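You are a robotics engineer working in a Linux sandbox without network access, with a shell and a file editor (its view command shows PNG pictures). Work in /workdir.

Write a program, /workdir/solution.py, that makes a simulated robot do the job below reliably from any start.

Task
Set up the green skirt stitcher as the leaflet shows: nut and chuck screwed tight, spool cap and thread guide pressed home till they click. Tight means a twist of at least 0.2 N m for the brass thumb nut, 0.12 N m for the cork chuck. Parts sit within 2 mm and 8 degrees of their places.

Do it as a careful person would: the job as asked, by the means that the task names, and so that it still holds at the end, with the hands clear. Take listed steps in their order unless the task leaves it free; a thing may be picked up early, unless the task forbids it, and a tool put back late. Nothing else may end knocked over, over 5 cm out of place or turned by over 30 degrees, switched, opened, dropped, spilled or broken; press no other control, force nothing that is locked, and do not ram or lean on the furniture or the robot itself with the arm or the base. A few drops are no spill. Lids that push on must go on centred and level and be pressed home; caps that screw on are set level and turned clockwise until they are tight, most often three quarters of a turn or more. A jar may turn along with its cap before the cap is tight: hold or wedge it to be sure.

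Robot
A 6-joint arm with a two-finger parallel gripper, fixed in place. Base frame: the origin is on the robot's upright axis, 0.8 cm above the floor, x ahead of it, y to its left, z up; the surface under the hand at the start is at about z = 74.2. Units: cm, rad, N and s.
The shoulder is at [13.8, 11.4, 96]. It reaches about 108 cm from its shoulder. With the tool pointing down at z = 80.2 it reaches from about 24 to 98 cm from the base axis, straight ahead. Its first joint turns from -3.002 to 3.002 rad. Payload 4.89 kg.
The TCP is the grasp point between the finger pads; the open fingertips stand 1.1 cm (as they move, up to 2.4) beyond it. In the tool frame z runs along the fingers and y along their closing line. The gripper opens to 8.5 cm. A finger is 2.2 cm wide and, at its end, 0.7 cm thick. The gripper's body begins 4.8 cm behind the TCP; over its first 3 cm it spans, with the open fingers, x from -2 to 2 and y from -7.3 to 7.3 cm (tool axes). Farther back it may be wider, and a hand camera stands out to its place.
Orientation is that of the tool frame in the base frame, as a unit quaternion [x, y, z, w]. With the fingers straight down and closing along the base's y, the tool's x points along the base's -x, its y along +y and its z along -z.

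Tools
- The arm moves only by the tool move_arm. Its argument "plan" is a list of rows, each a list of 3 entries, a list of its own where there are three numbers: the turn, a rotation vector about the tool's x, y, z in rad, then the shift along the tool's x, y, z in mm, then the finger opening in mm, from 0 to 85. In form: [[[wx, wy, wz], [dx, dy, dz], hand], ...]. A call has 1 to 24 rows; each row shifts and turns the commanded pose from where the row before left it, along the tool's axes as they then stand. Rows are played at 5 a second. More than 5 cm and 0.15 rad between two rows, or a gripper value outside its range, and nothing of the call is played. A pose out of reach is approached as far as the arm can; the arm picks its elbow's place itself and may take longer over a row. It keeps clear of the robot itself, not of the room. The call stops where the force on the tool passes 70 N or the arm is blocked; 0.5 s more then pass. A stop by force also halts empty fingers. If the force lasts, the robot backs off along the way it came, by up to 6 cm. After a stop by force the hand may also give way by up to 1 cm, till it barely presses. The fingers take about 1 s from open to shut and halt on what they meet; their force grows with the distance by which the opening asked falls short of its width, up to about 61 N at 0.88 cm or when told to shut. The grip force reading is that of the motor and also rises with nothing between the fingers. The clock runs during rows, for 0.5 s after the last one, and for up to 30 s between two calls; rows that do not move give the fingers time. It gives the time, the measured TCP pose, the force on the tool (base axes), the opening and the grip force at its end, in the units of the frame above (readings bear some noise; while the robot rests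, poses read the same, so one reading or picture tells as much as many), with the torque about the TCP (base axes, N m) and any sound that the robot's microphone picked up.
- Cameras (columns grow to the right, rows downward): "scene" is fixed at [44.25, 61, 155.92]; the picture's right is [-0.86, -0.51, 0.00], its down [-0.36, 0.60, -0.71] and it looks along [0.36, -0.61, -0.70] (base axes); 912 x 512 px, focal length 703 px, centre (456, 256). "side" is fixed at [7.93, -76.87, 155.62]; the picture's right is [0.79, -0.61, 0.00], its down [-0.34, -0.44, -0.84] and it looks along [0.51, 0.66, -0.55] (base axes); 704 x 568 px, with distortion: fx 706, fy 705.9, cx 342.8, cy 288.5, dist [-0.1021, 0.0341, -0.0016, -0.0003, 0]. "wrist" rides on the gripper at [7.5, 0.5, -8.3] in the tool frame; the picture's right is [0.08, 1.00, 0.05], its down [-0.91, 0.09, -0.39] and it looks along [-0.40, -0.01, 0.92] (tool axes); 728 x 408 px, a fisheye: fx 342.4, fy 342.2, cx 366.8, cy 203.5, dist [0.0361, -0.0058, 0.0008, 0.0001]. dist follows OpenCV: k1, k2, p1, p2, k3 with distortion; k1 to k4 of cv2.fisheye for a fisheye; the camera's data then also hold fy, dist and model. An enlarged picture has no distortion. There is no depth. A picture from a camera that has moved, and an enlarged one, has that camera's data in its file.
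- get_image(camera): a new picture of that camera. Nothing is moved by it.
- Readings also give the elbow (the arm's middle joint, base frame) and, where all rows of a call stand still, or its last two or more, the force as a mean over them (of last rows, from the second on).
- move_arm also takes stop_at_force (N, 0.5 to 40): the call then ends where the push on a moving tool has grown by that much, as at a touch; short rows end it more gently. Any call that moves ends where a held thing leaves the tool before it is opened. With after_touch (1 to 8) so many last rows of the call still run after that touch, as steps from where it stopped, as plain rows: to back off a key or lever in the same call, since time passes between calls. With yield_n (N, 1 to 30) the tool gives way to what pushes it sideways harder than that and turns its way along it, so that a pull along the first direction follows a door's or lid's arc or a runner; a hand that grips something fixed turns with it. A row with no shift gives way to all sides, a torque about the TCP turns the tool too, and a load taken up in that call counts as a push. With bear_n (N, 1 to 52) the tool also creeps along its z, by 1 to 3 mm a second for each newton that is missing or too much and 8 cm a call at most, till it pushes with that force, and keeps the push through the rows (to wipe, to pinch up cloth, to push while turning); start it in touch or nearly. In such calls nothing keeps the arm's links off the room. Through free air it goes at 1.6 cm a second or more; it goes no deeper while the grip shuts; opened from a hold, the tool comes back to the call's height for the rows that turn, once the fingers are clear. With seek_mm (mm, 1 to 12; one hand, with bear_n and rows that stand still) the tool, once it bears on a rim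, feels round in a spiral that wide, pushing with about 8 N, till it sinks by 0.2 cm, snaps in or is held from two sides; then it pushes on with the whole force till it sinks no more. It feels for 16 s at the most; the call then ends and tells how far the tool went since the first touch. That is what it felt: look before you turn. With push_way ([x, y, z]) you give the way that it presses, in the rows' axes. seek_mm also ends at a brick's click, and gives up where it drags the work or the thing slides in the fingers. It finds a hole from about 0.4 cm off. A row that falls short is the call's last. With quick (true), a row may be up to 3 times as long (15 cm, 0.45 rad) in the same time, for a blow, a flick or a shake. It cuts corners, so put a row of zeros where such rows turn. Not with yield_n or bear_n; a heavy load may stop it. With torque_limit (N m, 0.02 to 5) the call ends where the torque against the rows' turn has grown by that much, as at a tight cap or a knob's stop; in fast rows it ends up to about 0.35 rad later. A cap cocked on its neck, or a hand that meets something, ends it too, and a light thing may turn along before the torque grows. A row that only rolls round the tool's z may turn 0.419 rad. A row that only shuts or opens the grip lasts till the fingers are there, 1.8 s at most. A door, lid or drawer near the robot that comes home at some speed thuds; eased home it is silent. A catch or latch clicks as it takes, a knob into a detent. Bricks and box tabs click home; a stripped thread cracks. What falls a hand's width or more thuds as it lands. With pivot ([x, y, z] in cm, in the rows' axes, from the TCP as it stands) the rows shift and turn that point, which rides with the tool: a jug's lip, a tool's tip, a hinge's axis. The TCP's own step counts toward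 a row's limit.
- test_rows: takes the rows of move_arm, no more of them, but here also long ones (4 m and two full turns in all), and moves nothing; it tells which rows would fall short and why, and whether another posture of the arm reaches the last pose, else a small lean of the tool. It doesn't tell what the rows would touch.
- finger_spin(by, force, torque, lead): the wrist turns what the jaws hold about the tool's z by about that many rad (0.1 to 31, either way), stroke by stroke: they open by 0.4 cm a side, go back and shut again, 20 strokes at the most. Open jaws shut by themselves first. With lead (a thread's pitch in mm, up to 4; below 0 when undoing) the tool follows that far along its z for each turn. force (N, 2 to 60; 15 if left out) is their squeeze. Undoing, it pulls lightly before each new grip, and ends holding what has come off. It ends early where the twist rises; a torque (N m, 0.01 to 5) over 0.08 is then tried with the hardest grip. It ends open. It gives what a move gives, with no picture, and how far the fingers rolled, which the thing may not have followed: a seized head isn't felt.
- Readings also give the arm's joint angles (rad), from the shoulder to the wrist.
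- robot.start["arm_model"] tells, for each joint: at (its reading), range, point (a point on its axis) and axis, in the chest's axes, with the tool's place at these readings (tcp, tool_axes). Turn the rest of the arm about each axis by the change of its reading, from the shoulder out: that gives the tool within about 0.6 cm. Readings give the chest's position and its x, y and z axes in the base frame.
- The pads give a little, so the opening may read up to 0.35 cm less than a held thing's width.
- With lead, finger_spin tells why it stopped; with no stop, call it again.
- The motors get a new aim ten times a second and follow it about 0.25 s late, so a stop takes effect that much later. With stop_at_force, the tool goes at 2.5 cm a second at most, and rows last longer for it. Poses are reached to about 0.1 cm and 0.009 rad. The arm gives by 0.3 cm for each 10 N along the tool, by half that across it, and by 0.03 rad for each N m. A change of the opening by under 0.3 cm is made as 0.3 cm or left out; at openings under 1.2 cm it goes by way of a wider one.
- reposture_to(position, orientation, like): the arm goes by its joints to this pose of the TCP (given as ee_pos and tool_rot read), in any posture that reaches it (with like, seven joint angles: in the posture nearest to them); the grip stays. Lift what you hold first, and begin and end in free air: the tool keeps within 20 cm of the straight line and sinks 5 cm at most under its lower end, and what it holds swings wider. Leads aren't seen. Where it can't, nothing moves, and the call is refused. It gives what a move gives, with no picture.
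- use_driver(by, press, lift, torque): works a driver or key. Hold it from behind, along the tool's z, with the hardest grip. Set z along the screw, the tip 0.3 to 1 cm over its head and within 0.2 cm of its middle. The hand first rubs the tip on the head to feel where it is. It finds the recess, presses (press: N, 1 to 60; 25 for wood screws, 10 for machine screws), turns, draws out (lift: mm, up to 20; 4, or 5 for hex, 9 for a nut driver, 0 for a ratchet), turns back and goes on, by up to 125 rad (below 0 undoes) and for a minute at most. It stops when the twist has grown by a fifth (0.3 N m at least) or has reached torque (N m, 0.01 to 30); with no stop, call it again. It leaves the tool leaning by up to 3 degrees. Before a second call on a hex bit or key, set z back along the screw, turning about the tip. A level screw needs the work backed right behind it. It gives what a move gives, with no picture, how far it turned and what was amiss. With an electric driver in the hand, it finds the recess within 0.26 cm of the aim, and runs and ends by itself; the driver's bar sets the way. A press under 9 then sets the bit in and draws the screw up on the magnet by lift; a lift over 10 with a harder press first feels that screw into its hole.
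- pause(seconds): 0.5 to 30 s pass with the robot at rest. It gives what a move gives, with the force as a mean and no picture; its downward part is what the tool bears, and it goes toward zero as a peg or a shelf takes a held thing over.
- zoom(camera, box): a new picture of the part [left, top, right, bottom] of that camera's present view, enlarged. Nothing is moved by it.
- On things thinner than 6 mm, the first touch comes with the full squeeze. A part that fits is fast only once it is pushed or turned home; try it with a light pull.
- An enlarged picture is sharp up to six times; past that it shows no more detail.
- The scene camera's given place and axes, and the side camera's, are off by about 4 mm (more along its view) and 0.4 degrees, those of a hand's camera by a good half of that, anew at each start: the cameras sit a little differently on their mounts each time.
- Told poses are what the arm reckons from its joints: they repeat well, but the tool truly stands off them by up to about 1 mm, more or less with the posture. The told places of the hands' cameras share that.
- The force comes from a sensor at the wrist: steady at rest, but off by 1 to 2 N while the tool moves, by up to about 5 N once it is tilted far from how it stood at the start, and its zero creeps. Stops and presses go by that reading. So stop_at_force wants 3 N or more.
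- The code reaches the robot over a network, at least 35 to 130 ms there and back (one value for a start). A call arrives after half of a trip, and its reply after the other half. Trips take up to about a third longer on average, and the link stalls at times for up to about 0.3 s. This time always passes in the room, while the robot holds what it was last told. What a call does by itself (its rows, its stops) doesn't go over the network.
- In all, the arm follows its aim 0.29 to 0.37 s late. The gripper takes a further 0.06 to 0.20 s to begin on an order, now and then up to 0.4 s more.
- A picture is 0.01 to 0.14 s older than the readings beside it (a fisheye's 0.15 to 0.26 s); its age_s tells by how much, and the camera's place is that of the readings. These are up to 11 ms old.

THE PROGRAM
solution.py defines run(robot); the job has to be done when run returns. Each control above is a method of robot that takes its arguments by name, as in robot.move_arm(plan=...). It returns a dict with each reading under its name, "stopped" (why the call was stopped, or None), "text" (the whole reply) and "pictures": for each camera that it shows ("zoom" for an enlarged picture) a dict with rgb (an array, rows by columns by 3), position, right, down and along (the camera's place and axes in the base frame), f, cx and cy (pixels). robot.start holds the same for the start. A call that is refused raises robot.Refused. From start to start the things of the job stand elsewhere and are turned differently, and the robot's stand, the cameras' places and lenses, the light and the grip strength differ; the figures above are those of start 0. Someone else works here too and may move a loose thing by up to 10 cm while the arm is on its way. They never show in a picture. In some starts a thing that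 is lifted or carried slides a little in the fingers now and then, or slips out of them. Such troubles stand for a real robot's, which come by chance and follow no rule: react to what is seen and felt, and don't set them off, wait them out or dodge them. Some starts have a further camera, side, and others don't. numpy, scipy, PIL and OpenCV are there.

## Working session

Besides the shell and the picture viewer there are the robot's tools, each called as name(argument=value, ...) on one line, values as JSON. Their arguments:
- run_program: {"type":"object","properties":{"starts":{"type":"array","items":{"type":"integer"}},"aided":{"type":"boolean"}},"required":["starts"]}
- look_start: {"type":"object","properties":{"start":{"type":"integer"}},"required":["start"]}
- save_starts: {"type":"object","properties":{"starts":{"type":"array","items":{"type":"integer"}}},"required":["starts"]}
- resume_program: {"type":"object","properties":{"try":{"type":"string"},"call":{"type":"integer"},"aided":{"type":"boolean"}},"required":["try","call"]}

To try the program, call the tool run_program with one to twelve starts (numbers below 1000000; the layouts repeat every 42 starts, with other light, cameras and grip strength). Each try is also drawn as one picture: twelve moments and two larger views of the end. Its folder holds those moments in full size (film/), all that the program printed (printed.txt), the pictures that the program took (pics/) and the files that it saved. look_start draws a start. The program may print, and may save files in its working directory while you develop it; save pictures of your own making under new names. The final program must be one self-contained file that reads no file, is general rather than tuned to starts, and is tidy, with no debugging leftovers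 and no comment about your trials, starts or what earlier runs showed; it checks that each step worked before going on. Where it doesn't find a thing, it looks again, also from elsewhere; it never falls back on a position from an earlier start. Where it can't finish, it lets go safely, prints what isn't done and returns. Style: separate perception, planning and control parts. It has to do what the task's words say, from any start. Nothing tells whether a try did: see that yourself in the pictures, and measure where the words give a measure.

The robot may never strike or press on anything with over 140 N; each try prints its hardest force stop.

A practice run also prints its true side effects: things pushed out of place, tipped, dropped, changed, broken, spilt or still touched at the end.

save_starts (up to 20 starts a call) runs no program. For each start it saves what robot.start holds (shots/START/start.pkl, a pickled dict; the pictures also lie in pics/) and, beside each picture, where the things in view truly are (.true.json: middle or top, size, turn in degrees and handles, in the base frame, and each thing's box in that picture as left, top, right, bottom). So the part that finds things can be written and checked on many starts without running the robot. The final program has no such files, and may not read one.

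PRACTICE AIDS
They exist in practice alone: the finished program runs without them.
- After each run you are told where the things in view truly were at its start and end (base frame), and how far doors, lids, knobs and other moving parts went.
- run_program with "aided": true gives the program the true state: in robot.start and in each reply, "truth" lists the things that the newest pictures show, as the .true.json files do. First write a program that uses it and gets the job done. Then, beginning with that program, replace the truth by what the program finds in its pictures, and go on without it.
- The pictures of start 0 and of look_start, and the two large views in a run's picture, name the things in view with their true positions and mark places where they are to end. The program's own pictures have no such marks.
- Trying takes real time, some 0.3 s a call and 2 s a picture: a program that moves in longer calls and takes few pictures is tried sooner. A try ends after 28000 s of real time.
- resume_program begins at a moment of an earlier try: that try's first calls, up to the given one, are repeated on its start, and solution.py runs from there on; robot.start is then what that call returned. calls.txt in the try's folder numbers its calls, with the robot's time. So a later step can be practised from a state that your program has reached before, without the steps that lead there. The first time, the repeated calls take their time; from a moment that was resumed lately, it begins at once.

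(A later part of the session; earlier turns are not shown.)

View /workdir/runs/002_start0/z0.png

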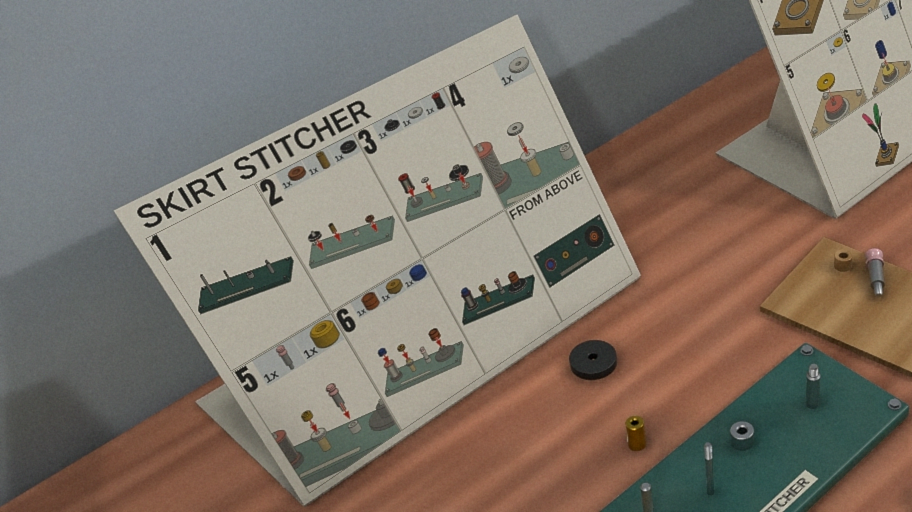

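View /workdir/runs/002_start0/z1.png

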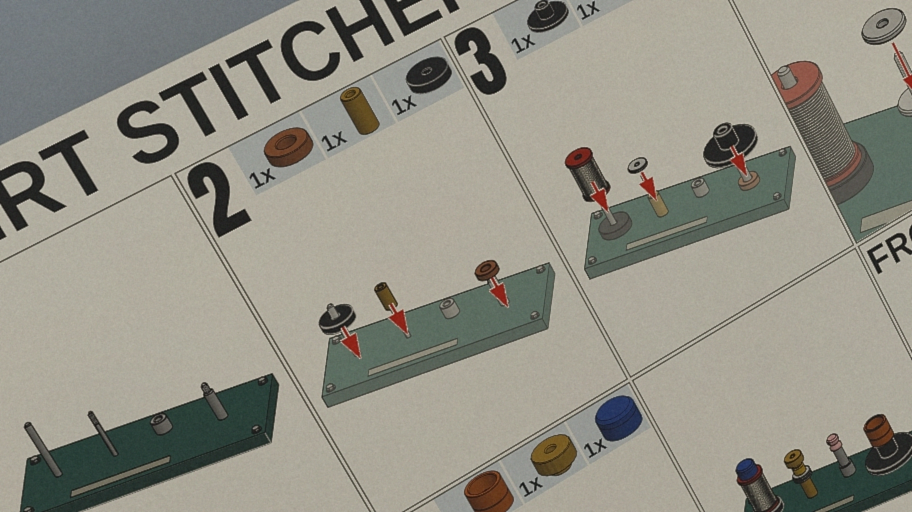

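View /workdir/runs/002_start0/z2.png

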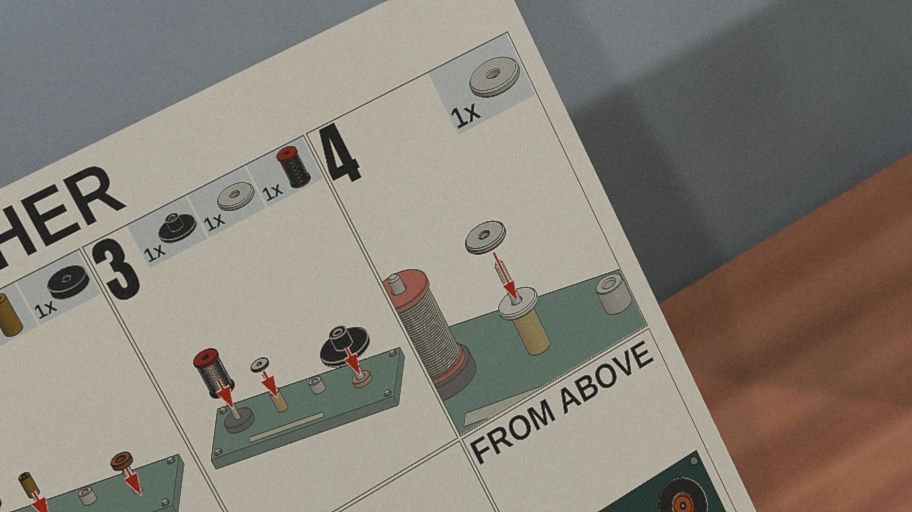

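View /workdir/runs/002_start0/z3.png

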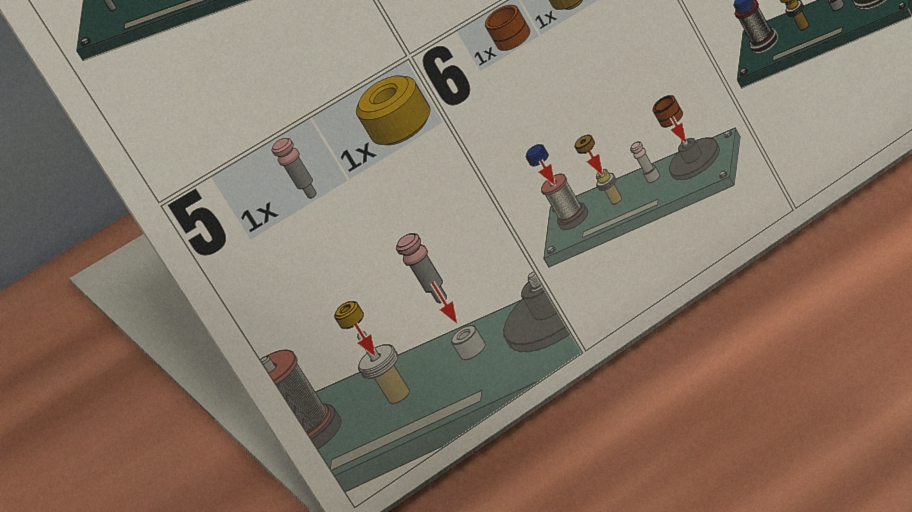

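View /workdir/runs/002_start0/z4.png

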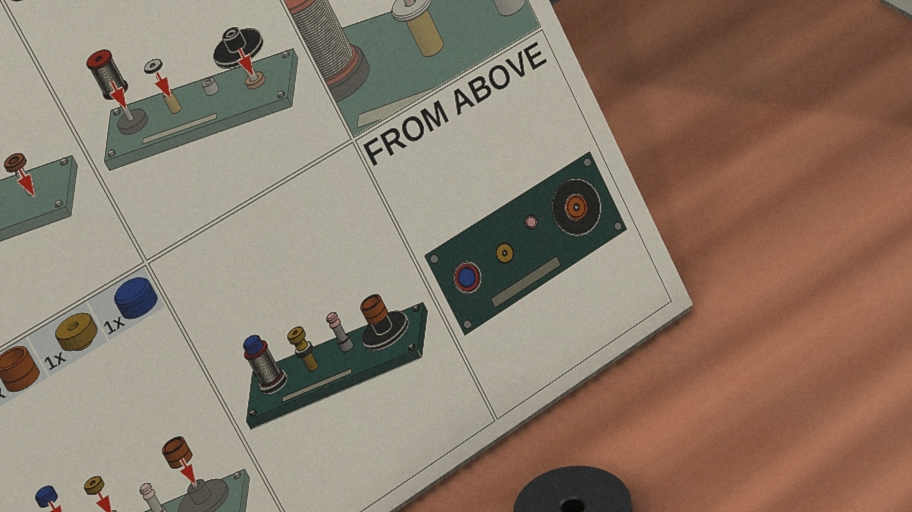

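View /workdir/runs/002_start0/z5.png

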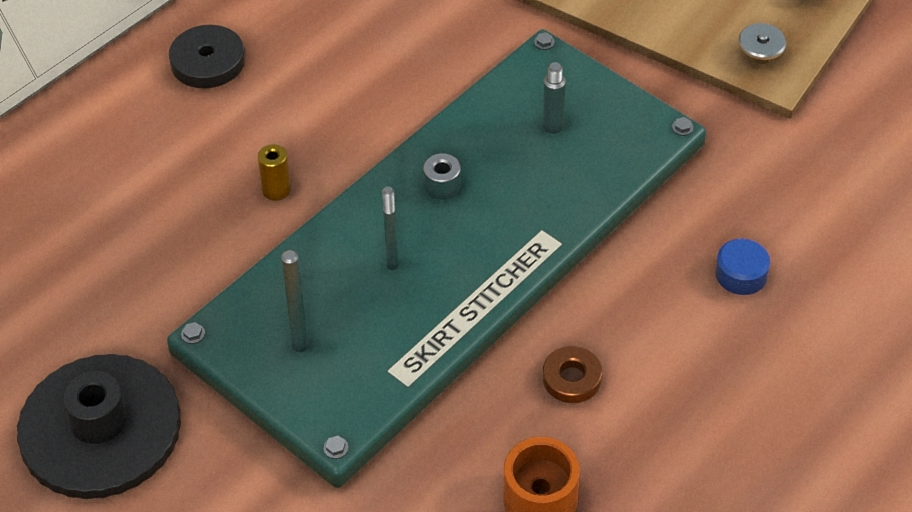

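View /workdir/runs/002_start0/z6.png

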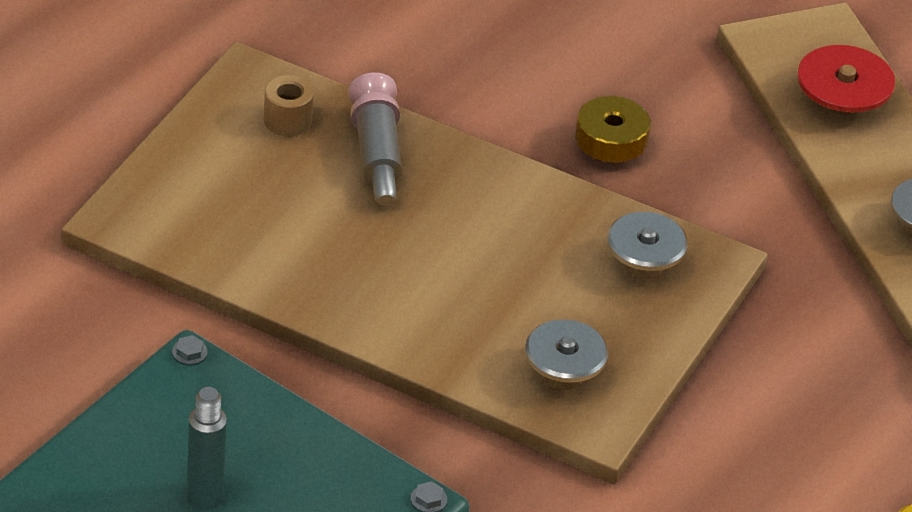

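```bash
cd /workdir; cat > survey.py <<'EOF'
import json, pickle, glob, numpy as np, sys
from PIL import Image
for s in range(20):
    d=pickle.load(open(f'shots/{s}/start.pkl','rb'))
    th={}
    for f in glob.glob(f'shots/{s}/pics/*.true.json'):
        for t in json.load(open(f))['things']:
            th[(t['name'],tuple(t['centre']))]=t
    print('=== ',s,list(d['pictures']),d['ee_pos'],d['tool_rot'],d['chest position'],d['joint angles'])
    for c,p in d['pictures'].items():
        print('   ',c,p['rgb'].shape,{k:(np.round(v,2).tolist() if not isinstance(v,str) else v) for k,v in p.items() if k in('position','along','f','model','cx','cy')})
    if s<4:
      for k in sorted(th):
        t=th[k]; print('  ',t['name'],t['centre'],t['size'],t['tilt'],t['foot_top_z'])
EOF
python3 survey.py
```

```text
===  0 ['scene', 'wrist', 'side'] [52.54, -15.7, 102.75] [-0.001, 1.0, 0.0, 0.0] [0.0, 0.01, 96.0] [-0.602, -0.005, 0.0, 1.874, 1.869, 1.571, -0.602]
    scene (512, 912, 3) {'position': [44.25, 61.0, 155.92], 'along': [0.36, -0.61, -0.7], 'f': 703.4, 'cx': 456.0, 'cy': 256.0}
    wrist (408, 728, 3) {'position': [45.1, -15.3, 111.11], 'along': [0.4, -0.01, -0.92], 'f': 342.4, 'cx': 366.8, 'cy': 203.5, 'model': 'fisheye'}
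    side (568, 704, 3) {'position': [7.93, -76.87, 155.62], 'along': [0.51, 0.66, -0.55], 'f': 706.0, 'cx': 342.8, 'cy': 288.5, 'model': 'radial'}
   brass pillar [90.0, 7.7, 75.7] [1.6, 1.6, 3.0] 0 [74.2, 77.2]
   brass thumb nut [74.6, -27.6, 74.9] [2.7, 2.7, 1.5] 0 [74.2, 75.7]
   bronze ring [69.6, 10.2, 74.6] [3.0, 3.0, 0.8] 0 [74.2, 75.0]
   cork chuck [67.5, 17.1, 75.5] [3.6, 3.6, 2.7] 0 [74.2, 76.9]
   hand wheel [88.5, 25.0, 75.7] [8.1, 8.1, 3.0] 0 [74.2, 77.2]
   peg board [63.2, -29.1, 75.4] [5.4, 24.0, 2.4] 0 [74.2, 76.6]
   red disc [67.9, -33.7, 76.1] [3.6, 3.6, 0.3] 0 [76.0, 76.2]
   spool cap [65.0, -0.4, 74.9] [2.8, 2.8, 1.5] 0 [74.2, 75.7]
   spool seat [99.3, 1.6, 74.7] [4.4, 4.4, 1.0] 0 [74.2, 75.2]
   steel washer [62.7, -28.7, 76.1] [2.8, 2.8, 0.2] 0 [76.0, 76.2]
   tension buffer [57.6, -14.8, 74.8] [1.8, 1.8, 1.2] 0 [74.2, 75.4]
   tension disc [70.7, -21.6, 76.2] [2.8, 2.8, 0.4] 0 [76.0, 76.4]
   tension disc [70.8, -15.2, 76.2] [2.8, 2.8, 0.4] 0 [76.0, 76.4]
   thread guide [81.4, -21.8, 75.8] [1.8, 1.8, 5.8] 86 [74.7, 76.9]
   thread spool [103.0, 34.1, 76.9] [3.8, 3.8, 5.5] 0 [74.2, 79.7]
   yellow disc [57.5, -23.7, 76.1] [3.6, 3.6, 0.3] 0 [76.0, 76.2]
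===  1 ['scene', 'wrist', 'side'] [25.81, 39.83, 113.4] [0.0, 1.0, -0.001, 0.0] [-0.01, 0.01, 96.02] [0.805, -0.159, 0.0, 1.738, 1.578, 1.571, 0.805]
    scene (512, 912, 3) {'position': [-12.07, -53.98, 155.54], 'along': [0.57, 0.65, -0.5], 'f': 703.4, 'cx': 456.0, 'cy': 256.0}
    wrist (408, 728, 3) {'position': [18.51, 40.18, 121.51], 'along': [0.46, -0.02, -0.89], 'f': 346.7, 'cx': 363.8, 'cy': 209.2, 'model': 'fisheye'}
    side (568, 704, 3) {'position': [39.6, 83.25, 161.66], 'along': [0.32, -0.59, -0.74], 'f': 647.7, 'cx': 350.5, 'cy': 292.7, 'model': 'radial'}
   brass pillar [95.0, 18.6, 77.1] [1.5, 1.5, 2.9] 0 [75.7, 78.6]
   brass thumb nut [61.7, 14.5, 76.4] [2.6, 2.6, 1.4] 0 [75.7, 77.1]
   bronze ring [81.3, 45.9, 76.1] [2.9, 2.9, 0.8] 0 [75.7, 76.5]
   cork chuck [96.3, 23.5, 77.0] [3.5, 3.5, 2.6] 0 [75.7, 78.3]
   hand wheel [94.0, 45.1, 77.1] [7.7, 7.7, 2.9] 0 [75.7, 78.6]
   spool cap [84.5, 56.3, 76.4] [2.7, 2.7, 1.4] 0 [75.7, 77.1]
   spool seat [66.5, 21.6, 76.2] [4.3, 4.3, 1.0] 0 [75.7, 76.7]
   tension buffer [57.8, 5.5, 76.3] [1.7, 1.7, 1.2] 0 [75.7, 76.9]
   tension disc [72.3, -1.2, 77.6] [2.7, 2.7, 0.4] 0 [77.4, 77.8]
   tension disc [73.5, -7.3, 77.6] [2.7, 2.7, 0.4] 0 [77.4, 77.8]
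   thread guide [91.9, 10.1, 76.5] [1.7, 1.7, 5.6] 87 [75.2, 77.7]
   thread spool [68.8, 39.6, 78.4] [3.7, 3.7, 5.3] 0 [75.7, 81.0]
===  2 ['scene', 'wrist', 'side'] [23.44, 36.57, 108.42] [0.0, 1.0, 0.0, 0.0] [-0.01, 0.0, 95.99] [0.789, -0.255, 0.0, 1.941, 1.686, 1.571, 0.789]
    scene (512, 912, 3) {'position': [6.1, 81.45, 151.3], 'along': [0.62, -0.51, -0.59], 'f': 703.4, 'cx': 456.0, 'cy': 256.0}
    wrist (408, 728, 3) {'position': [15.99, 35.93, 117.03], 'along': [0.46, 0.06, -0.88], 'f': 359.3, 'cx': 378.0, 'cy': 206.0, 'model': 'fisheye'}
    side (568, 704, 3) {'position': [6.39, -28.82, 141.4], 'along': [0.58, 0.63, -0.52], 'f': 552.7, 'cx': 367.7, 'cy': 271.2, 'model': 'radial'}
   brass pillar [86.0, -5.6, 76.2] [1.7, 1.7, 3.2] 0 [74.6, 77.8]
   brass thumb nut [85.0, 36.7, 75.4] [2.9, 2.9, 1.6] 0 [74.6, 76.2]
   bronze ring [89.3, 30.4, 75.0] [3.2, 3.2, 0.9] 0 [74.6, 75.5]
   cork chuck [55.8, 31.2, 76.1] [3.9, 3.9, 2.9] 0 [74.6, 77.5]
   hand wheel [88.5, 63.5, 76.2] [8.6, 8.6, 3.2] 0 [74.6, 77.8]
   spool cap [63.1, 34.8, 75.4] [3.0, 3.0, 1.6] 0 [74.6, 76.2]
   spool seat [73.9, 51.7, 75.1] [4.7, 4.7, 1.1] 0 [74.6, 75.7]
   tension buffer [56.8, 17.6, 75.2] [1.9, 1.9, 1.3] 0 [74.6, 75.9]
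   tension disc [66.9, 6.6, 76.8] [3.0, 3.0, 0.4] 0 [76.5, 77.0]
   tension disc [68.7, 0.0, 76.8] [3.0, 3.0, 0.4] 0 [76.5, 77.0]
   thread guide [83.9, 22.6, 75.4] [1.9, 1.9, 6.2] 87 [74.1, 76.8]
   thread spool [87.3, 52.5, 77.6] [4.1, 4.1, 5.9] 0 [74.6, 80.5]
===  3 ['scene', 'wrist', 'side'] [43.9, 20.01, 103.18] [0.0, 1.0, 0.0, 0.0] [-0.01, -0.0, 96.0] [0.168, -0.166, 0.0, 2.009, 1.843, 1.571, 0.168]
    scene (512, 912, 3) {'position': [-3.63, 12.61, 163.71], 'along': [0.41, 0.48, -0.78], 'f': 703.4, 'cx': 456.0, 'cy': 256.0}
    wrist (408, 728, 3) {'position': [36.45, 20.4, 111.76], 'along': [0.35, 0.01, -0.94], 'f': 371.7, 'cx': 362.9, 'cy': 210.8, 'model': 'fisheye'}
    side (568, 704, 3) {'position': [90.13, -8.4, 137.1], 'along': [-0.52, 0.67, -0.53], 'f': 708.9, 'cx': 366.9, 'cy': 299.4, 'model': 'radial'}
   brass pillar [64.3, 73.4, 76.9] [1.6, 1.6, 3.1] 0 [75.4, 78.5]
   brass thumb nut [43.3, 46.4, 76.1] [2.8, 2.8, 1.5] 0 [75.4, 76.9]
   bronze ring [34.9, 71.9, 75.8] [3.1, 3.1, 0.8] 0 [75.4, 76.2]
   cork chuck [36.6, 65.2, 76.8] [3.7, 3.7, 2.8] 0 [75.4, 78.2]
   hand wheel [24.3, 68.7, 76.9] [8.2, 8.2, 3.1] 0 [75.4, 78.5]
   spool cap [36.6, 34.7, 76.1] [2.9, 2.9, 1.5] 0 [75.4, 76.9]
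   spool seat [8.4, 74.1, 75.9] [4.5, 4.5, 1.0] 0 [75.4, 76.4]
   tension buffer [48.1, 72.2, 76.0] [1.9, 1.9, 1.2] 0 [75.4, 76.6]
   tension disc [64.1, 47.2, 77.4] [2.9, 2.9, 0.4] 0 [77.2, 77.6]
   tension disc [70.6, 45.7, 77.4] [2.9, 2.9, 0.4] 0 [77.2, 77.6]
   thread guide [44.3, 66.0, 76.2] [1.9, 1.9, 6.0] 86 [75.1, 77.3]
   thread spool [25.4, 52.0, 78.2] [3.9, 3.9, 5.7] 0 [75.4, 81.0]
   yellow disc [76.6, 28.7, 77.3] [3.6, 3.6, 0.3] 0 [77.2, 77.4]
===  4 ['scene', 'wrist', 'side'] [53.7, -20.87, 110.93] [0.0, 1.0, -0.001, 0.0] [0.0, -0.01, 96.0] [-0.672, 0.028, 0.0, 1.628, 1.658, 1.571, -0.672]
    scene (512, 912, 3) {'position': [34.29, 74.86, 149.61], 'along': [0.43, -0.58, -0.69], 'f': 679.9, 'cx': 456.0, 'cy': 256.0}
    wrist (408, 728, 3) {'position': [45.74, -20.76, 119.21], 'along': [0.38, 0.0, -0.92], 'f': 370.5, 'cx': 362.4, 'cy': 209.0, 'model': 'fisheye'}
    side (568, 704, 3) {'position': [-0.38, 123.11, 195.37], 'along': [0.44, -0.63, -0.64], 'f': 706.0, 'cx': 344.7, 'cy': 278.8, 'model': 'radial'}
===  5 ['scene', 'wrist', 'side'] [18.99, 45.77, 106.22] [0.0, 1.0, 0.0, 0.0] [0.02, -0.0, 96.0] [1.009, -0.065, 0.0, 1.84, 1.777, 1.571, 1.009]
    scene (512, 912, 3) {'position': [38.7, 85.92, 161.83], 'along': [0.3, -0.54, -0.78], 'f': 660.3, 'cx': 456.0, 'cy': 256.0}
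    wrist (408, 728, 3) {'position': [11.08, 45.56, 114.89], 'along': [0.47, -0.05, -0.88], 'f': 361.3, 'cx': 366.5, 'cy': 199.3, 'model': 'fisheye'}
    side (568, 704, 3) {'position': [28.63, -37.71, 195.08], 'along': [0.3, 0.49, -0.82], 'f': 713.1, 'cx': 345.0, 'cy': 286.0, 'model': 'radial'}
===  6 ['scene', 'wrist', 'side'] [45.36, -0.02, 101.83] [0.0, 1.0, 0.0, 0.0] [-0.01, -0.01, 95.99] [-0.349, -0.251, 0.0, 2.11, 1.857, 1.571, -0.349]
    scene (512, 912, 3) {'position': [-30.59, 88.49, 175.79], 'along': [0.66, -0.4, -0.64], 'f': 703.4, 'cx': 456.0, 'cy': 256.0}
    wrist (408, 728, 3) {'position': [37.47, 0.19, 110.15], 'along': [0.44, -0.01, -0.9], 'f': 359.3, 'cx': 384.6, 'cy': 209.9, 'model': 'fisheye'}
    side (568, 704, 3) {'position': [74.89, -58.82, 175.79], 'along': [-0.17, 0.7, -0.7], 'f': 699.0, 'cx': 347.9, 'cy': 287.6, 'model': 'radial'}
===  7 ['scene', 'wrist', 'side'] [55.97, 3.47, 108.01] [0.0, 1.0, 0.0, 0.0] [0.0, 0.0, 96.01] [-0.201, -0.01, 0.0, 1.742, 1.731, 1.571, -0.201]
    scene (512, 912, 3) {'position': [14.71, 78.62, 148.7], 'along': [0.58, -0.47, -0.66], 'f': 677.7, 'cx': 456.0, 'cy': 256.0}
    wrist (408, 728, 3) {'position': [48.45, 2.87, 116.76], 'along': [0.51, -0.03, -0.86], 'f': 361.9, 'cx': 368.9, 'cy': 211.4, 'model': 'fisheye'}
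    side (568, 704, 3) {'position': [-33.62, 112.21, 195.17], 'along': [0.62, -0.46, -0.64], 'f': 692.1, 'cx': 346.3, 'cy': 289.4, 'model': 'radial'}
===  8 ['scene', 'wrist', 'side'] [55.8, -5.36, 107.74] [0.0, 1.0, 0.0, 0.0] [-0.0, 0.0, 95.99] [-0.379, -0.009, 0.0, 1.747, 1.738, 1.571, -0.379]
    scene (512, 912, 3) {'position': [35.47, 91.41, 147.5], 'along': [0.33, -0.61, -0.72], 'f': 569.9, 'cx': 456.0, 'cy': 256.0}
    wrist (408, 728, 3) {'position': [47.77, -5.86, 116.05], 'along': [0.47, -0.02, -0.88], 'f': 336.1, 'cx': 376.0, 'cy': 201.4, 'model': 'fisheye'}
    side (568, 704, 3) {'position': [7.57, 144.71, 192.29], 'along': [0.36, -0.67, -0.64], 'f': 706.0, 'cx': 355.0, 'cy': 275.6, 'model': 'radial'}
===  9 ['scene', 'wrist', 'side'] [23.89, 55.58, 107.63] [0.0, 1.0, 0.0, 0.0] [-0.02, 0.01, 96.01] [1.028, 0.192, 0.0, 1.531, 1.721, 1.571, 1.028]
    scene (512, 912, 3) {'position': [41.75, -24.62, 161.04], 'along': [0.07, 0.64, -0.76], 'f': 703.4, 'cx': 456.0, 'cy': 256.0}
    wrist (408, 728, 3) {'position': [16.43, 55.79, 116.06], 'along': [0.46, -0.06, -0.89], 'f': 351.0, 'cx': 367.8, 'cy': 202.4, 'model': 'fisheye'}
    side (568, 704, 3) {'position': [-6.32, -63.0, 215.22], 'along': [0.38, 0.58, -0.72], 'f': 699.0, 'cx': 346.2, 'cy': 276.7, 'model': 'radial'}
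===  10 ['scene', 'wrist', 'side'] [44.14, 19.44, 105.25] [0.0, 1.0, 0.0, 0.0] [0.0, 0.0, 95.99] [0.154, -0.182, 0.0, 1.967, 1.785, 1.571, 0.154]
    scene (512, 912, 3) {'position': [54.17, -32.71, 145.39], 'along': [0.16, 0.71, -0.68], 'f': 605.3, 'cx': 456.0, 'cy': 256.0}
    wrist (408, 728, 3) {'position': [36.75, 19.43, 113.78], 'along': [0.37, -0.02, -0.93], 'f': 325.3, 'cx': 348.0, 'cy': 203.8, 'model': 'fisheye'}
    side (568, 704, 3) {'position': [26.08, 92.73, 145.39], 'along': [0.41, -0.62, -0.67], 'f': 600.4, 'cx': 336.7, 'cy': 268.1, 'model': 'radial'}
===  11 ['scene', 'wrist', 'side'] [34.01, 39.91, 110.1] [0.002, 1.0, 0.0, 0.0] [0.01, -0.01, 96.0] [0.681, -0.051, 0.0, 1.726, 1.677, 1.571, 0.684]
    scene (512, 912, 3) {'position': [56.63, 87.81, 152.75], 'along': [0.08, -0.7, -0.71], 'f': 582.6, 'cx': 456.0, 'cy': 256.0}
    wrist (408, 728, 3) {'position': [25.81, 39.38, 118.83], 'along': [0.35, 0.0, -0.94], 'f': 337.4, 'cx': 349.5, 'cy': 197.9, 'model': 'fisheye'}
    side (568, 704, 3) {'position': [-1.97, -60.29, 159.7], 'along': [0.53, 0.64, -0.55], 'f': 720.2, 'cx': 368.2, 'cy': 285.0, 'model': 'radial'}
===  12 ['scene', 'wrist', 'side'] [55.65, -6.92, 110.0] [0.0, 1.0, 0.0, 0.001] [-0.01, -0.02, 96.01] [-0.408, -0.016, 0.0, 1.696, 1.681, 1.571, -0.408]
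    scene (512, 912, 3) {'position': [4.41, 72.33, 164.61], 'along': [0.52, -0.41, -0.75], 'f': 664.5, 'cx': 456.0, 'cy': 256.0}
    wrist (408, 728, 3) {'position': [47.81, -6.73, 118.67], 'along': [0.49, -0.06, -0.87], 'f': 366.1, 'cx': 355.3, 'cy': 200.3, 'model': 'fisheye'}
    side (568, 704, 3) {'position': [114.94, -20.37, 150.53], 'along': [-0.58, 0.52, -0.63], 'f': 604.7, 'cx': 346.7, 'cy': 301.0, 'model': 'radial'}
===  13 ['scene', 'wrist', 'side'] [53.28, 17.31, 106.06] [0.0, 1.0, 0.0, 0.0] [-0.0, 0.0, 96.0] [0.082, 0.005, 0.0, 1.777, 1.782, 1.571, 0.082]
    scene (512, 912, 3) {'position': [-7.16, 35.45, 164.2], 'along': [0.58, 0.21, -0.79], 'f': 666.4, 'cx': 456.0, 'cy': 256.0}
    wrist (408, 728, 3) {'position': [45.28, 17.14, 114.15], 'along': [0.5, 0.07, -0.86], 'f': 352.2, 'cx': 376.3, 'cy': 198.2, 'model': 'fisheye'}
    side (568, 704, 3) {'position': [86.54, 7.41, 164.21], 'along': [-0.36, 0.53, -0.77], 'f': 600.2, 'cx': 365.5, 'cy': 294.5, 'model': 'radial'}
===  14 ['scene', 'wrist', 'side'] [44.4, 24.56, 113.57] [0.0, 1.0, 0.0, 0.001] [0.01, -0.0, 95.99] [0.271, -0.133, 0.0, 1.714, 1.581, 1.571, 0.271]
    scene (512, 912, 3) {'position': [16.75, -30.39, 136.12], 'along': [0.54, 0.63, -0.55], 'f': 642.4, 'cx': 456.0, 'cy': 256.0}
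    wrist (408, 728, 3) {'position': [37.0, 24.56, 122.02], 'along': [0.47, 0.05, -0.88], 'f': 340.8, 'cx': 374.0, 'cy': 207.3, 'model': 'fisheye'}
    side (568, 704, 3) {'position': [36.99, 74.15, 161.51], 'along': [0.26, -0.52, -0.81], 'f': 610.8, 'cx': 350.7, 'cy': 287.6, 'model': 'radial'}
===  15 ['scene', 'wrist', 'side'] [55.15, 12.5, 111.06] [0.0, 1.0, 0.0, 0.0] [-0.01, -0.0, 96.01] [-0.019, -0.003, 0.0, 1.658, 1.655, 1.571, -0.019]
    scene (512, 912, 3) {'position': [40.84, -36.42, 162.26], 'along': [0.22, 0.49, -0.84], 'f': 674.5, 'cx': 456.0, 'cy': 256.0}
    wrist (408, 728, 3) {'position': [47.69, 12.89, 119.73], 'along': [0.4, -0.06, -0.91], 'f': 340.2, 'cx': 373.7, 'cy': 200.6, 'model': 'fisheye'}
    side (568, 704, 3) {'position': [63.72, 62.43, 162.27], 'along': [0.0, -0.55, -0.83], 'f': 567.2, 'cx': 357.2, 'cy': 288.9, 'model': 'radial'}
===  16 ['scene', 'wrist', 'side'] [39.36, -21.48, 109.79] [0.0, 1.0, 0.0, 0.0] [-0.01, 0.02, 95.99] [-0.916, -0.281, 0.0, 1.923, 1.644, 1.571, -0.916]
    scene (512, 912, 3) {'position': [34.3, 67.72, 153.86], 'along': [0.34, -0.59, -0.73], 'f': 677.9, 'cx': 456.0, 'cy': 256.0}
    wrist (408, 728, 3) {'position': [32.0, -21.38, 118.09], 'along': [0.38, 0.04, -0.92], 'f': 330.7, 'cx': 368.4, 'cy': 206.4, 'model': 'fisheye'}
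    side (568, 704, 3) {'position': [35.9, -33.83, 166.67], 'along': [0.38, 0.45, -0.81], 'f': 695.4, 'cx': 353.0, 'cy': 287.5, 'model': 'radial'}
===  17 ['scene', 'wrist', 'side'] [29.22, 50.78, 110.03] [0.0, 1.0, 0.0, 0.0] [-0.01, 0.02, 96.0] [0.901, 0.122, 0.0, 1.548, 1.67, 1.571, 0.901]
    scene (512, 912, 3) {'position': [12.27, -24.03, 141.66], 'along': [0.6, 0.55, -0.58], 'f': 685.0, 'cx': 456.0, 'cy': 256.0}
    wrist (408, 728, 3) {'position': [21.75, 50.32, 118.32], 'along': [0.5, 0.03, -0.86], 'f': 362.6, 'cx': 370.1, 'cy': 200.6, 'model': 'fisheye'}
    side (568, 704, 3) {'position': [38.85, 82.13, 162.34], 'along': [0.27, -0.55, -0.79], 'f': 652.1, 'cx': 354.7, 'cy': 289.8, 'model': 'radial'}
===  18 ['scene', 'wrist', 'side'] [56.91, 11.89, 103.63] [0.0, 1.0, 0.0, -0.001] [-0.01, 0.0, 95.98] [-0.03, 0.066, 0.0, 1.778, 1.843, 1.573, -0.03]
    scene (512, 912, 3) {'position': [69.44, 69.93, 158.43], 'along': [0.09, -0.58, -0.81], 'f': 623.4, 'cx': 456.0, 'cy': 256.0}
    wrist (408, 728, 3) {'position': [49.3, 11.32, 111.85], 'along': [0.41, 0.02, -0.91], 'f': 350.5, 'cx': 354.6, 'cy': 199.7, 'model': 'fisheye'}
    side (568, 704, 3) {'position': [36.62, -38.78, 144.01], 'along': [0.47, 0.59, -0.66], 'f': 620.7, 'cx': 348.1, 'cy': 267.0, 'model': 'radial'}
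===  19 ['scene', 'wrist', 'side'] [57.14, -29.22, 106.64] [0.0, 1.0, 0.0, -0.001] [-0.02, -0.0, 96.01] [-0.749, 0.208, 0.0, 1.534, 1.742, 1.573, -0.749]
    scene (512, 912, 3) {'position': [25.83, 84.33, 141.28], 'along': [0.38, -0.72, -0.58], 'f': 606.7, 'cx': 456.0, 'cy': 256.0}
    wrist (408, 728, 3) {'position': [49.63, -29.06, 114.89], 'along': [0.4, -0.07, -0.92], 'f': 353.9, 'cx': 363.1, 'cy': 191.8, 'model': 'fisheye'}
    side (568, 704, 3) {'position': [4.22, -43.64, 141.29], 'along': [0.65, 0.52, -0.56], 'f': 690.0, 'cx': 348.5, 'cy': 292.2, 'model': 'radial'}
```

```bash
cd /workdir; mkdir -p v; python3 -c "
from PIL import Image
import numpy as np
for k in range(5):
    ims=[Image.open(f'shots/{s}/pics/000_scene.png').convert('RGB') for s in range(4*k,4*k+4)]
    W=max(i.width for i in ims);H=max(i.height for i in ims)
    o=Image.new('RGB',(2*W,2*H))
    for j,i in enumerate(ims): o.paste(i,((j%2)*W,(j//2)*H))
    o.save(f'v/m{k}.png')
"
```

```text
(no output)
```

View /workdir/v/m0.png

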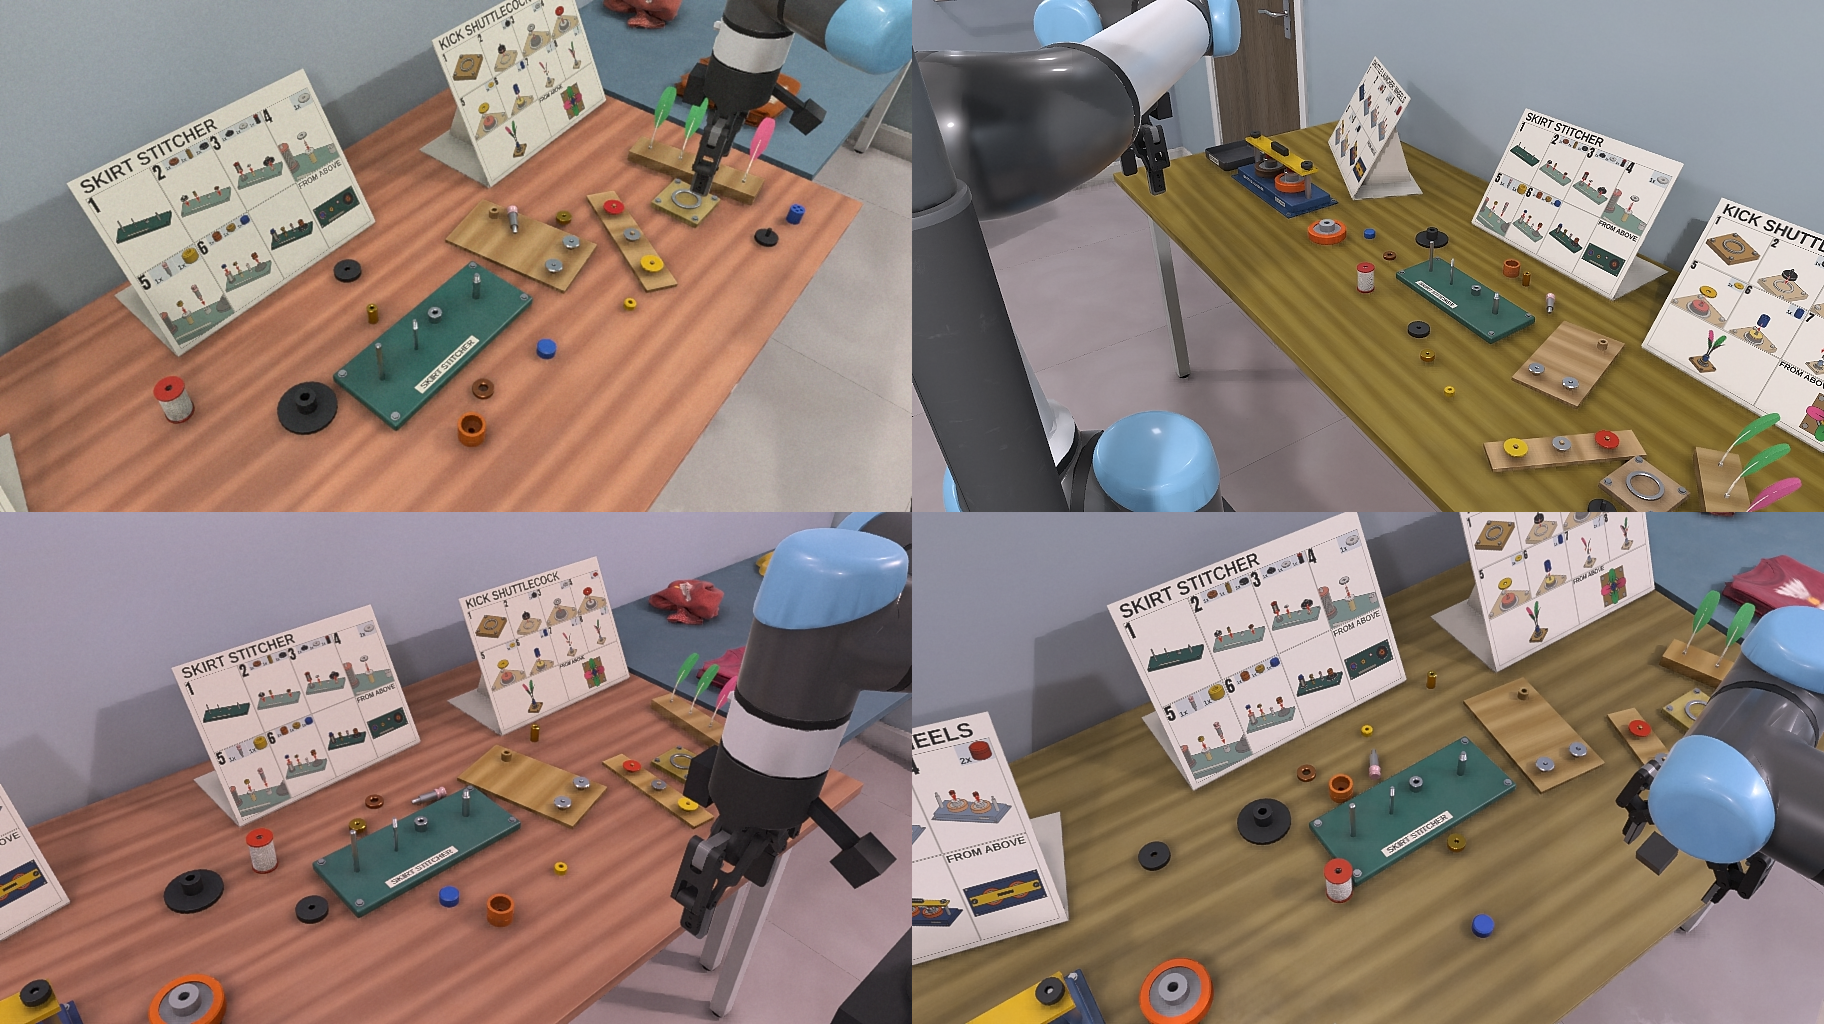

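View /workdir/v/m1.png

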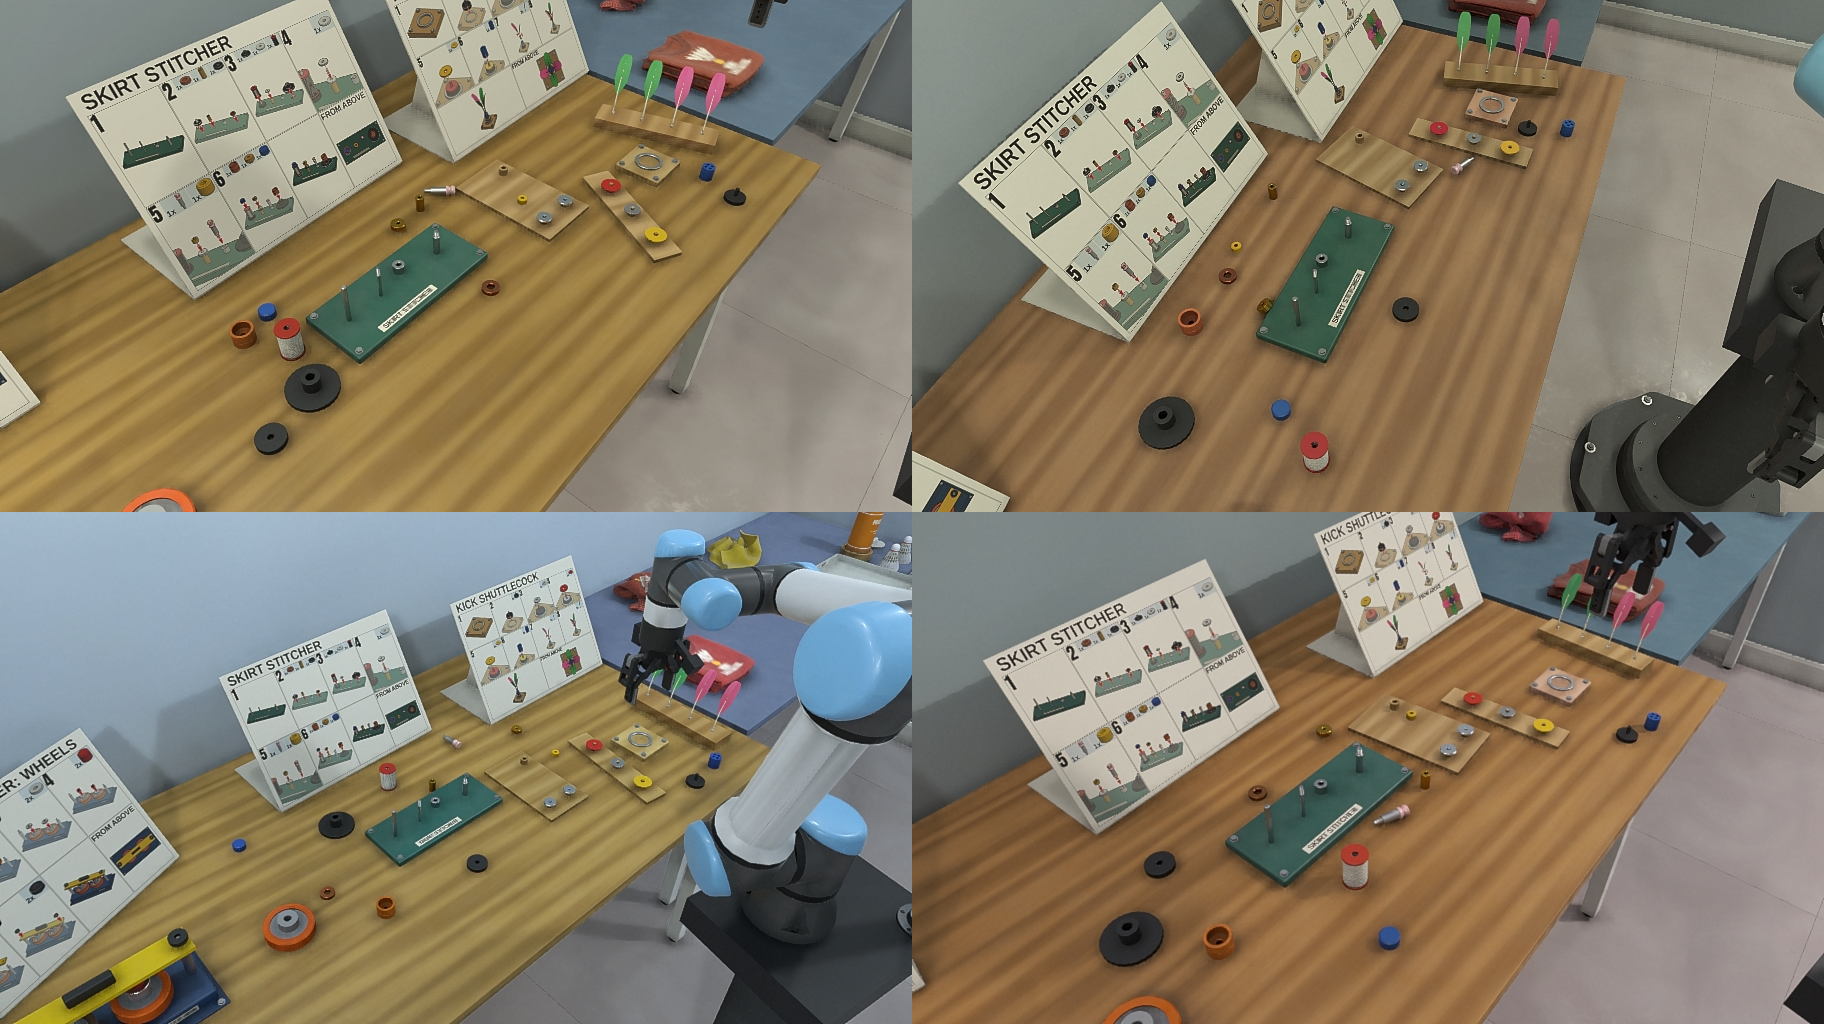

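```bash
cd /workdir; cat > survey.py <<'EOF'
import json, pickle, glob, numpy as np, sys
from PIL import Image
names=set()
for s in range(20):
    th={}
    for f in glob.glob(f'shots/{s}/pics/*.true.json'):
        for t in json.load(open(f))['things']:
            th[(t['name'],tuple(t['centre']))]=t
            names.add(t['name'])
    T={k[0]:t for k,t in th.items()}
    print(s,len(th),'wheel',T['hand wheel']['size'][0],'guide',T['thread guide']['size'][2],'z',T['hand wheel']['foot_top_z'][0],'tilted',[(t['name'],t['tilt']) for t in th.values() if t['tilt']>2],'far',[(t['name'],int(np.hypot(t['centre'][0]-6,t['centre'][1]))) for t in th.values() if np.hypot(t['centre'][0]-6,t['centre'][1])>91])
print(names)
EOF
python3 survey.py; python3 -c "
from PIL import Image
ims=[Image.open(f'/workdir/shots/{s}/pics/000_scene.png').convert('RGB').resize((660,370)) for s in range(8,20)]
o=Image.new('RGB',(1980,1480))
for j,i in enumerate(ims): o.paste(i,((j%3)*660,(j//3)*370))
o.save('/workdir/v/m.png')"
```

```text
0 16 wheel 8.1 guide 5.8 z 74.2 tilted [('thread guide', 86)] far [('spool seat', 93), ('thread spool', 102)]
1 12 wheel 7.7 guide 5.6 z 75.7 tilted [('thread guide', 87)] far [('hand wheel', 98), ('spool cap', 96), ('cork chuck', 93)]
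2 12 wheel 8.6 guide 6.2 z 74.6 tilted [('thread guide', 87)] far [('thread spool', 96), ('hand wheel', 104)]
3 13 wheel 8.2 guide 6.0 z 75.4 tilted [('thread guide', 86)] far [('brass pillar', 93)]
4 16 wheel 7.4 guide 5.4 z 74.0 tilted [('thread guide', 87)] far [('thread spool', 91), ('spool cap', 97), ('cork chuck', 99)]
5 12 wheel 7.6 guide 5.5 z 74.1 tilted [('brass thumb nut', 42), ('thread guide', 87)] far [('tension buffer', 92), ('bronze ring', 92), ('hand wheel', 99), ('cork chuck', 96)]
6 16 wheel 7.4 guide 5.4 z 74.0 tilted [('thread guide', 87)] far [('spool cap', 101)]
7 16 wheel 7.8 guide 5.7 z 75.5 tilted [('thread guide', 87)] far [('spool seat', 97), ('hand wheel', 96)]
8 16 wheel 8.3 guide 6.0 z 75.5 tilted [('thread guide', 75)] far [('bronze ring', 91), ('cork chuck', 104)]
9 13 wheel 8.5 guide 6.2 z 75.4 tilted [('thread guide', 87)] far []
10 14 wheel 7.5 guide 5.5 z 74.9 tilted [('thread guide', 87)] far [('spool cap', 91), ('cork chuck', 91)]
11 12 wheel 8.2 guide 6.0 z 74.1 tilted [('thread guide', 87)] far [('spool seat', 91)]
12 16 wheel 7.5 guide 5.4 z 75.7 tilted [('thread guide', 86), ('pink plume', 4), ('pink plume', 4)] far [('spool cap', 101)]
13 12 wheel 7.9 guide 5.7 z 74.7 tilted [('thread guide', 87)] far [('tension disc', 91), ('thread guide', 105)]
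14 12 wheel 8.1 guide 5.8 z 75.3 tilted [('thread guide', 87)] far [('cork chuck', 95)]
15 12 wheel 8.4 guide 6.1 z 74.1 tilted [('thread guide', 86)] far []
16 16 wheel 8.4 guide 6.1 z 75.0 tilted [('thread guide', 87)] far []
17 12 wheel 7.4 guide 5.4 z 74.4 tilted [('thread guide', 87)] far [('spool seat', 95), ('hand wheel', 93)]
18 13 wheel 7.6 guide 5.5 z 74.2 tilted [('thread guide', 87)] far [('thread spool', 103), ('bronze ring', 98)]
19 16 wheel 7.8 guide 5.7 z 74.3 tilted [('thread guide', 86), ('green plume', 4), ('green plume', 4), ('pink plume', 4)] far []
{'parts board', 'brass pillar', 'thread spool', 'tension buffer', 'pink plume', 'orange wheel', 'thread guide', 'feather holder', 'yellow disc', 'green plume', 'cork chuck', 'red disc', 'tension disc', 'rubber foot', 'bronze ring', 'hand wheel', 'brass thumb nut', 'spool seat', 'steel washer', 'spool cap', 'peg board'}
```

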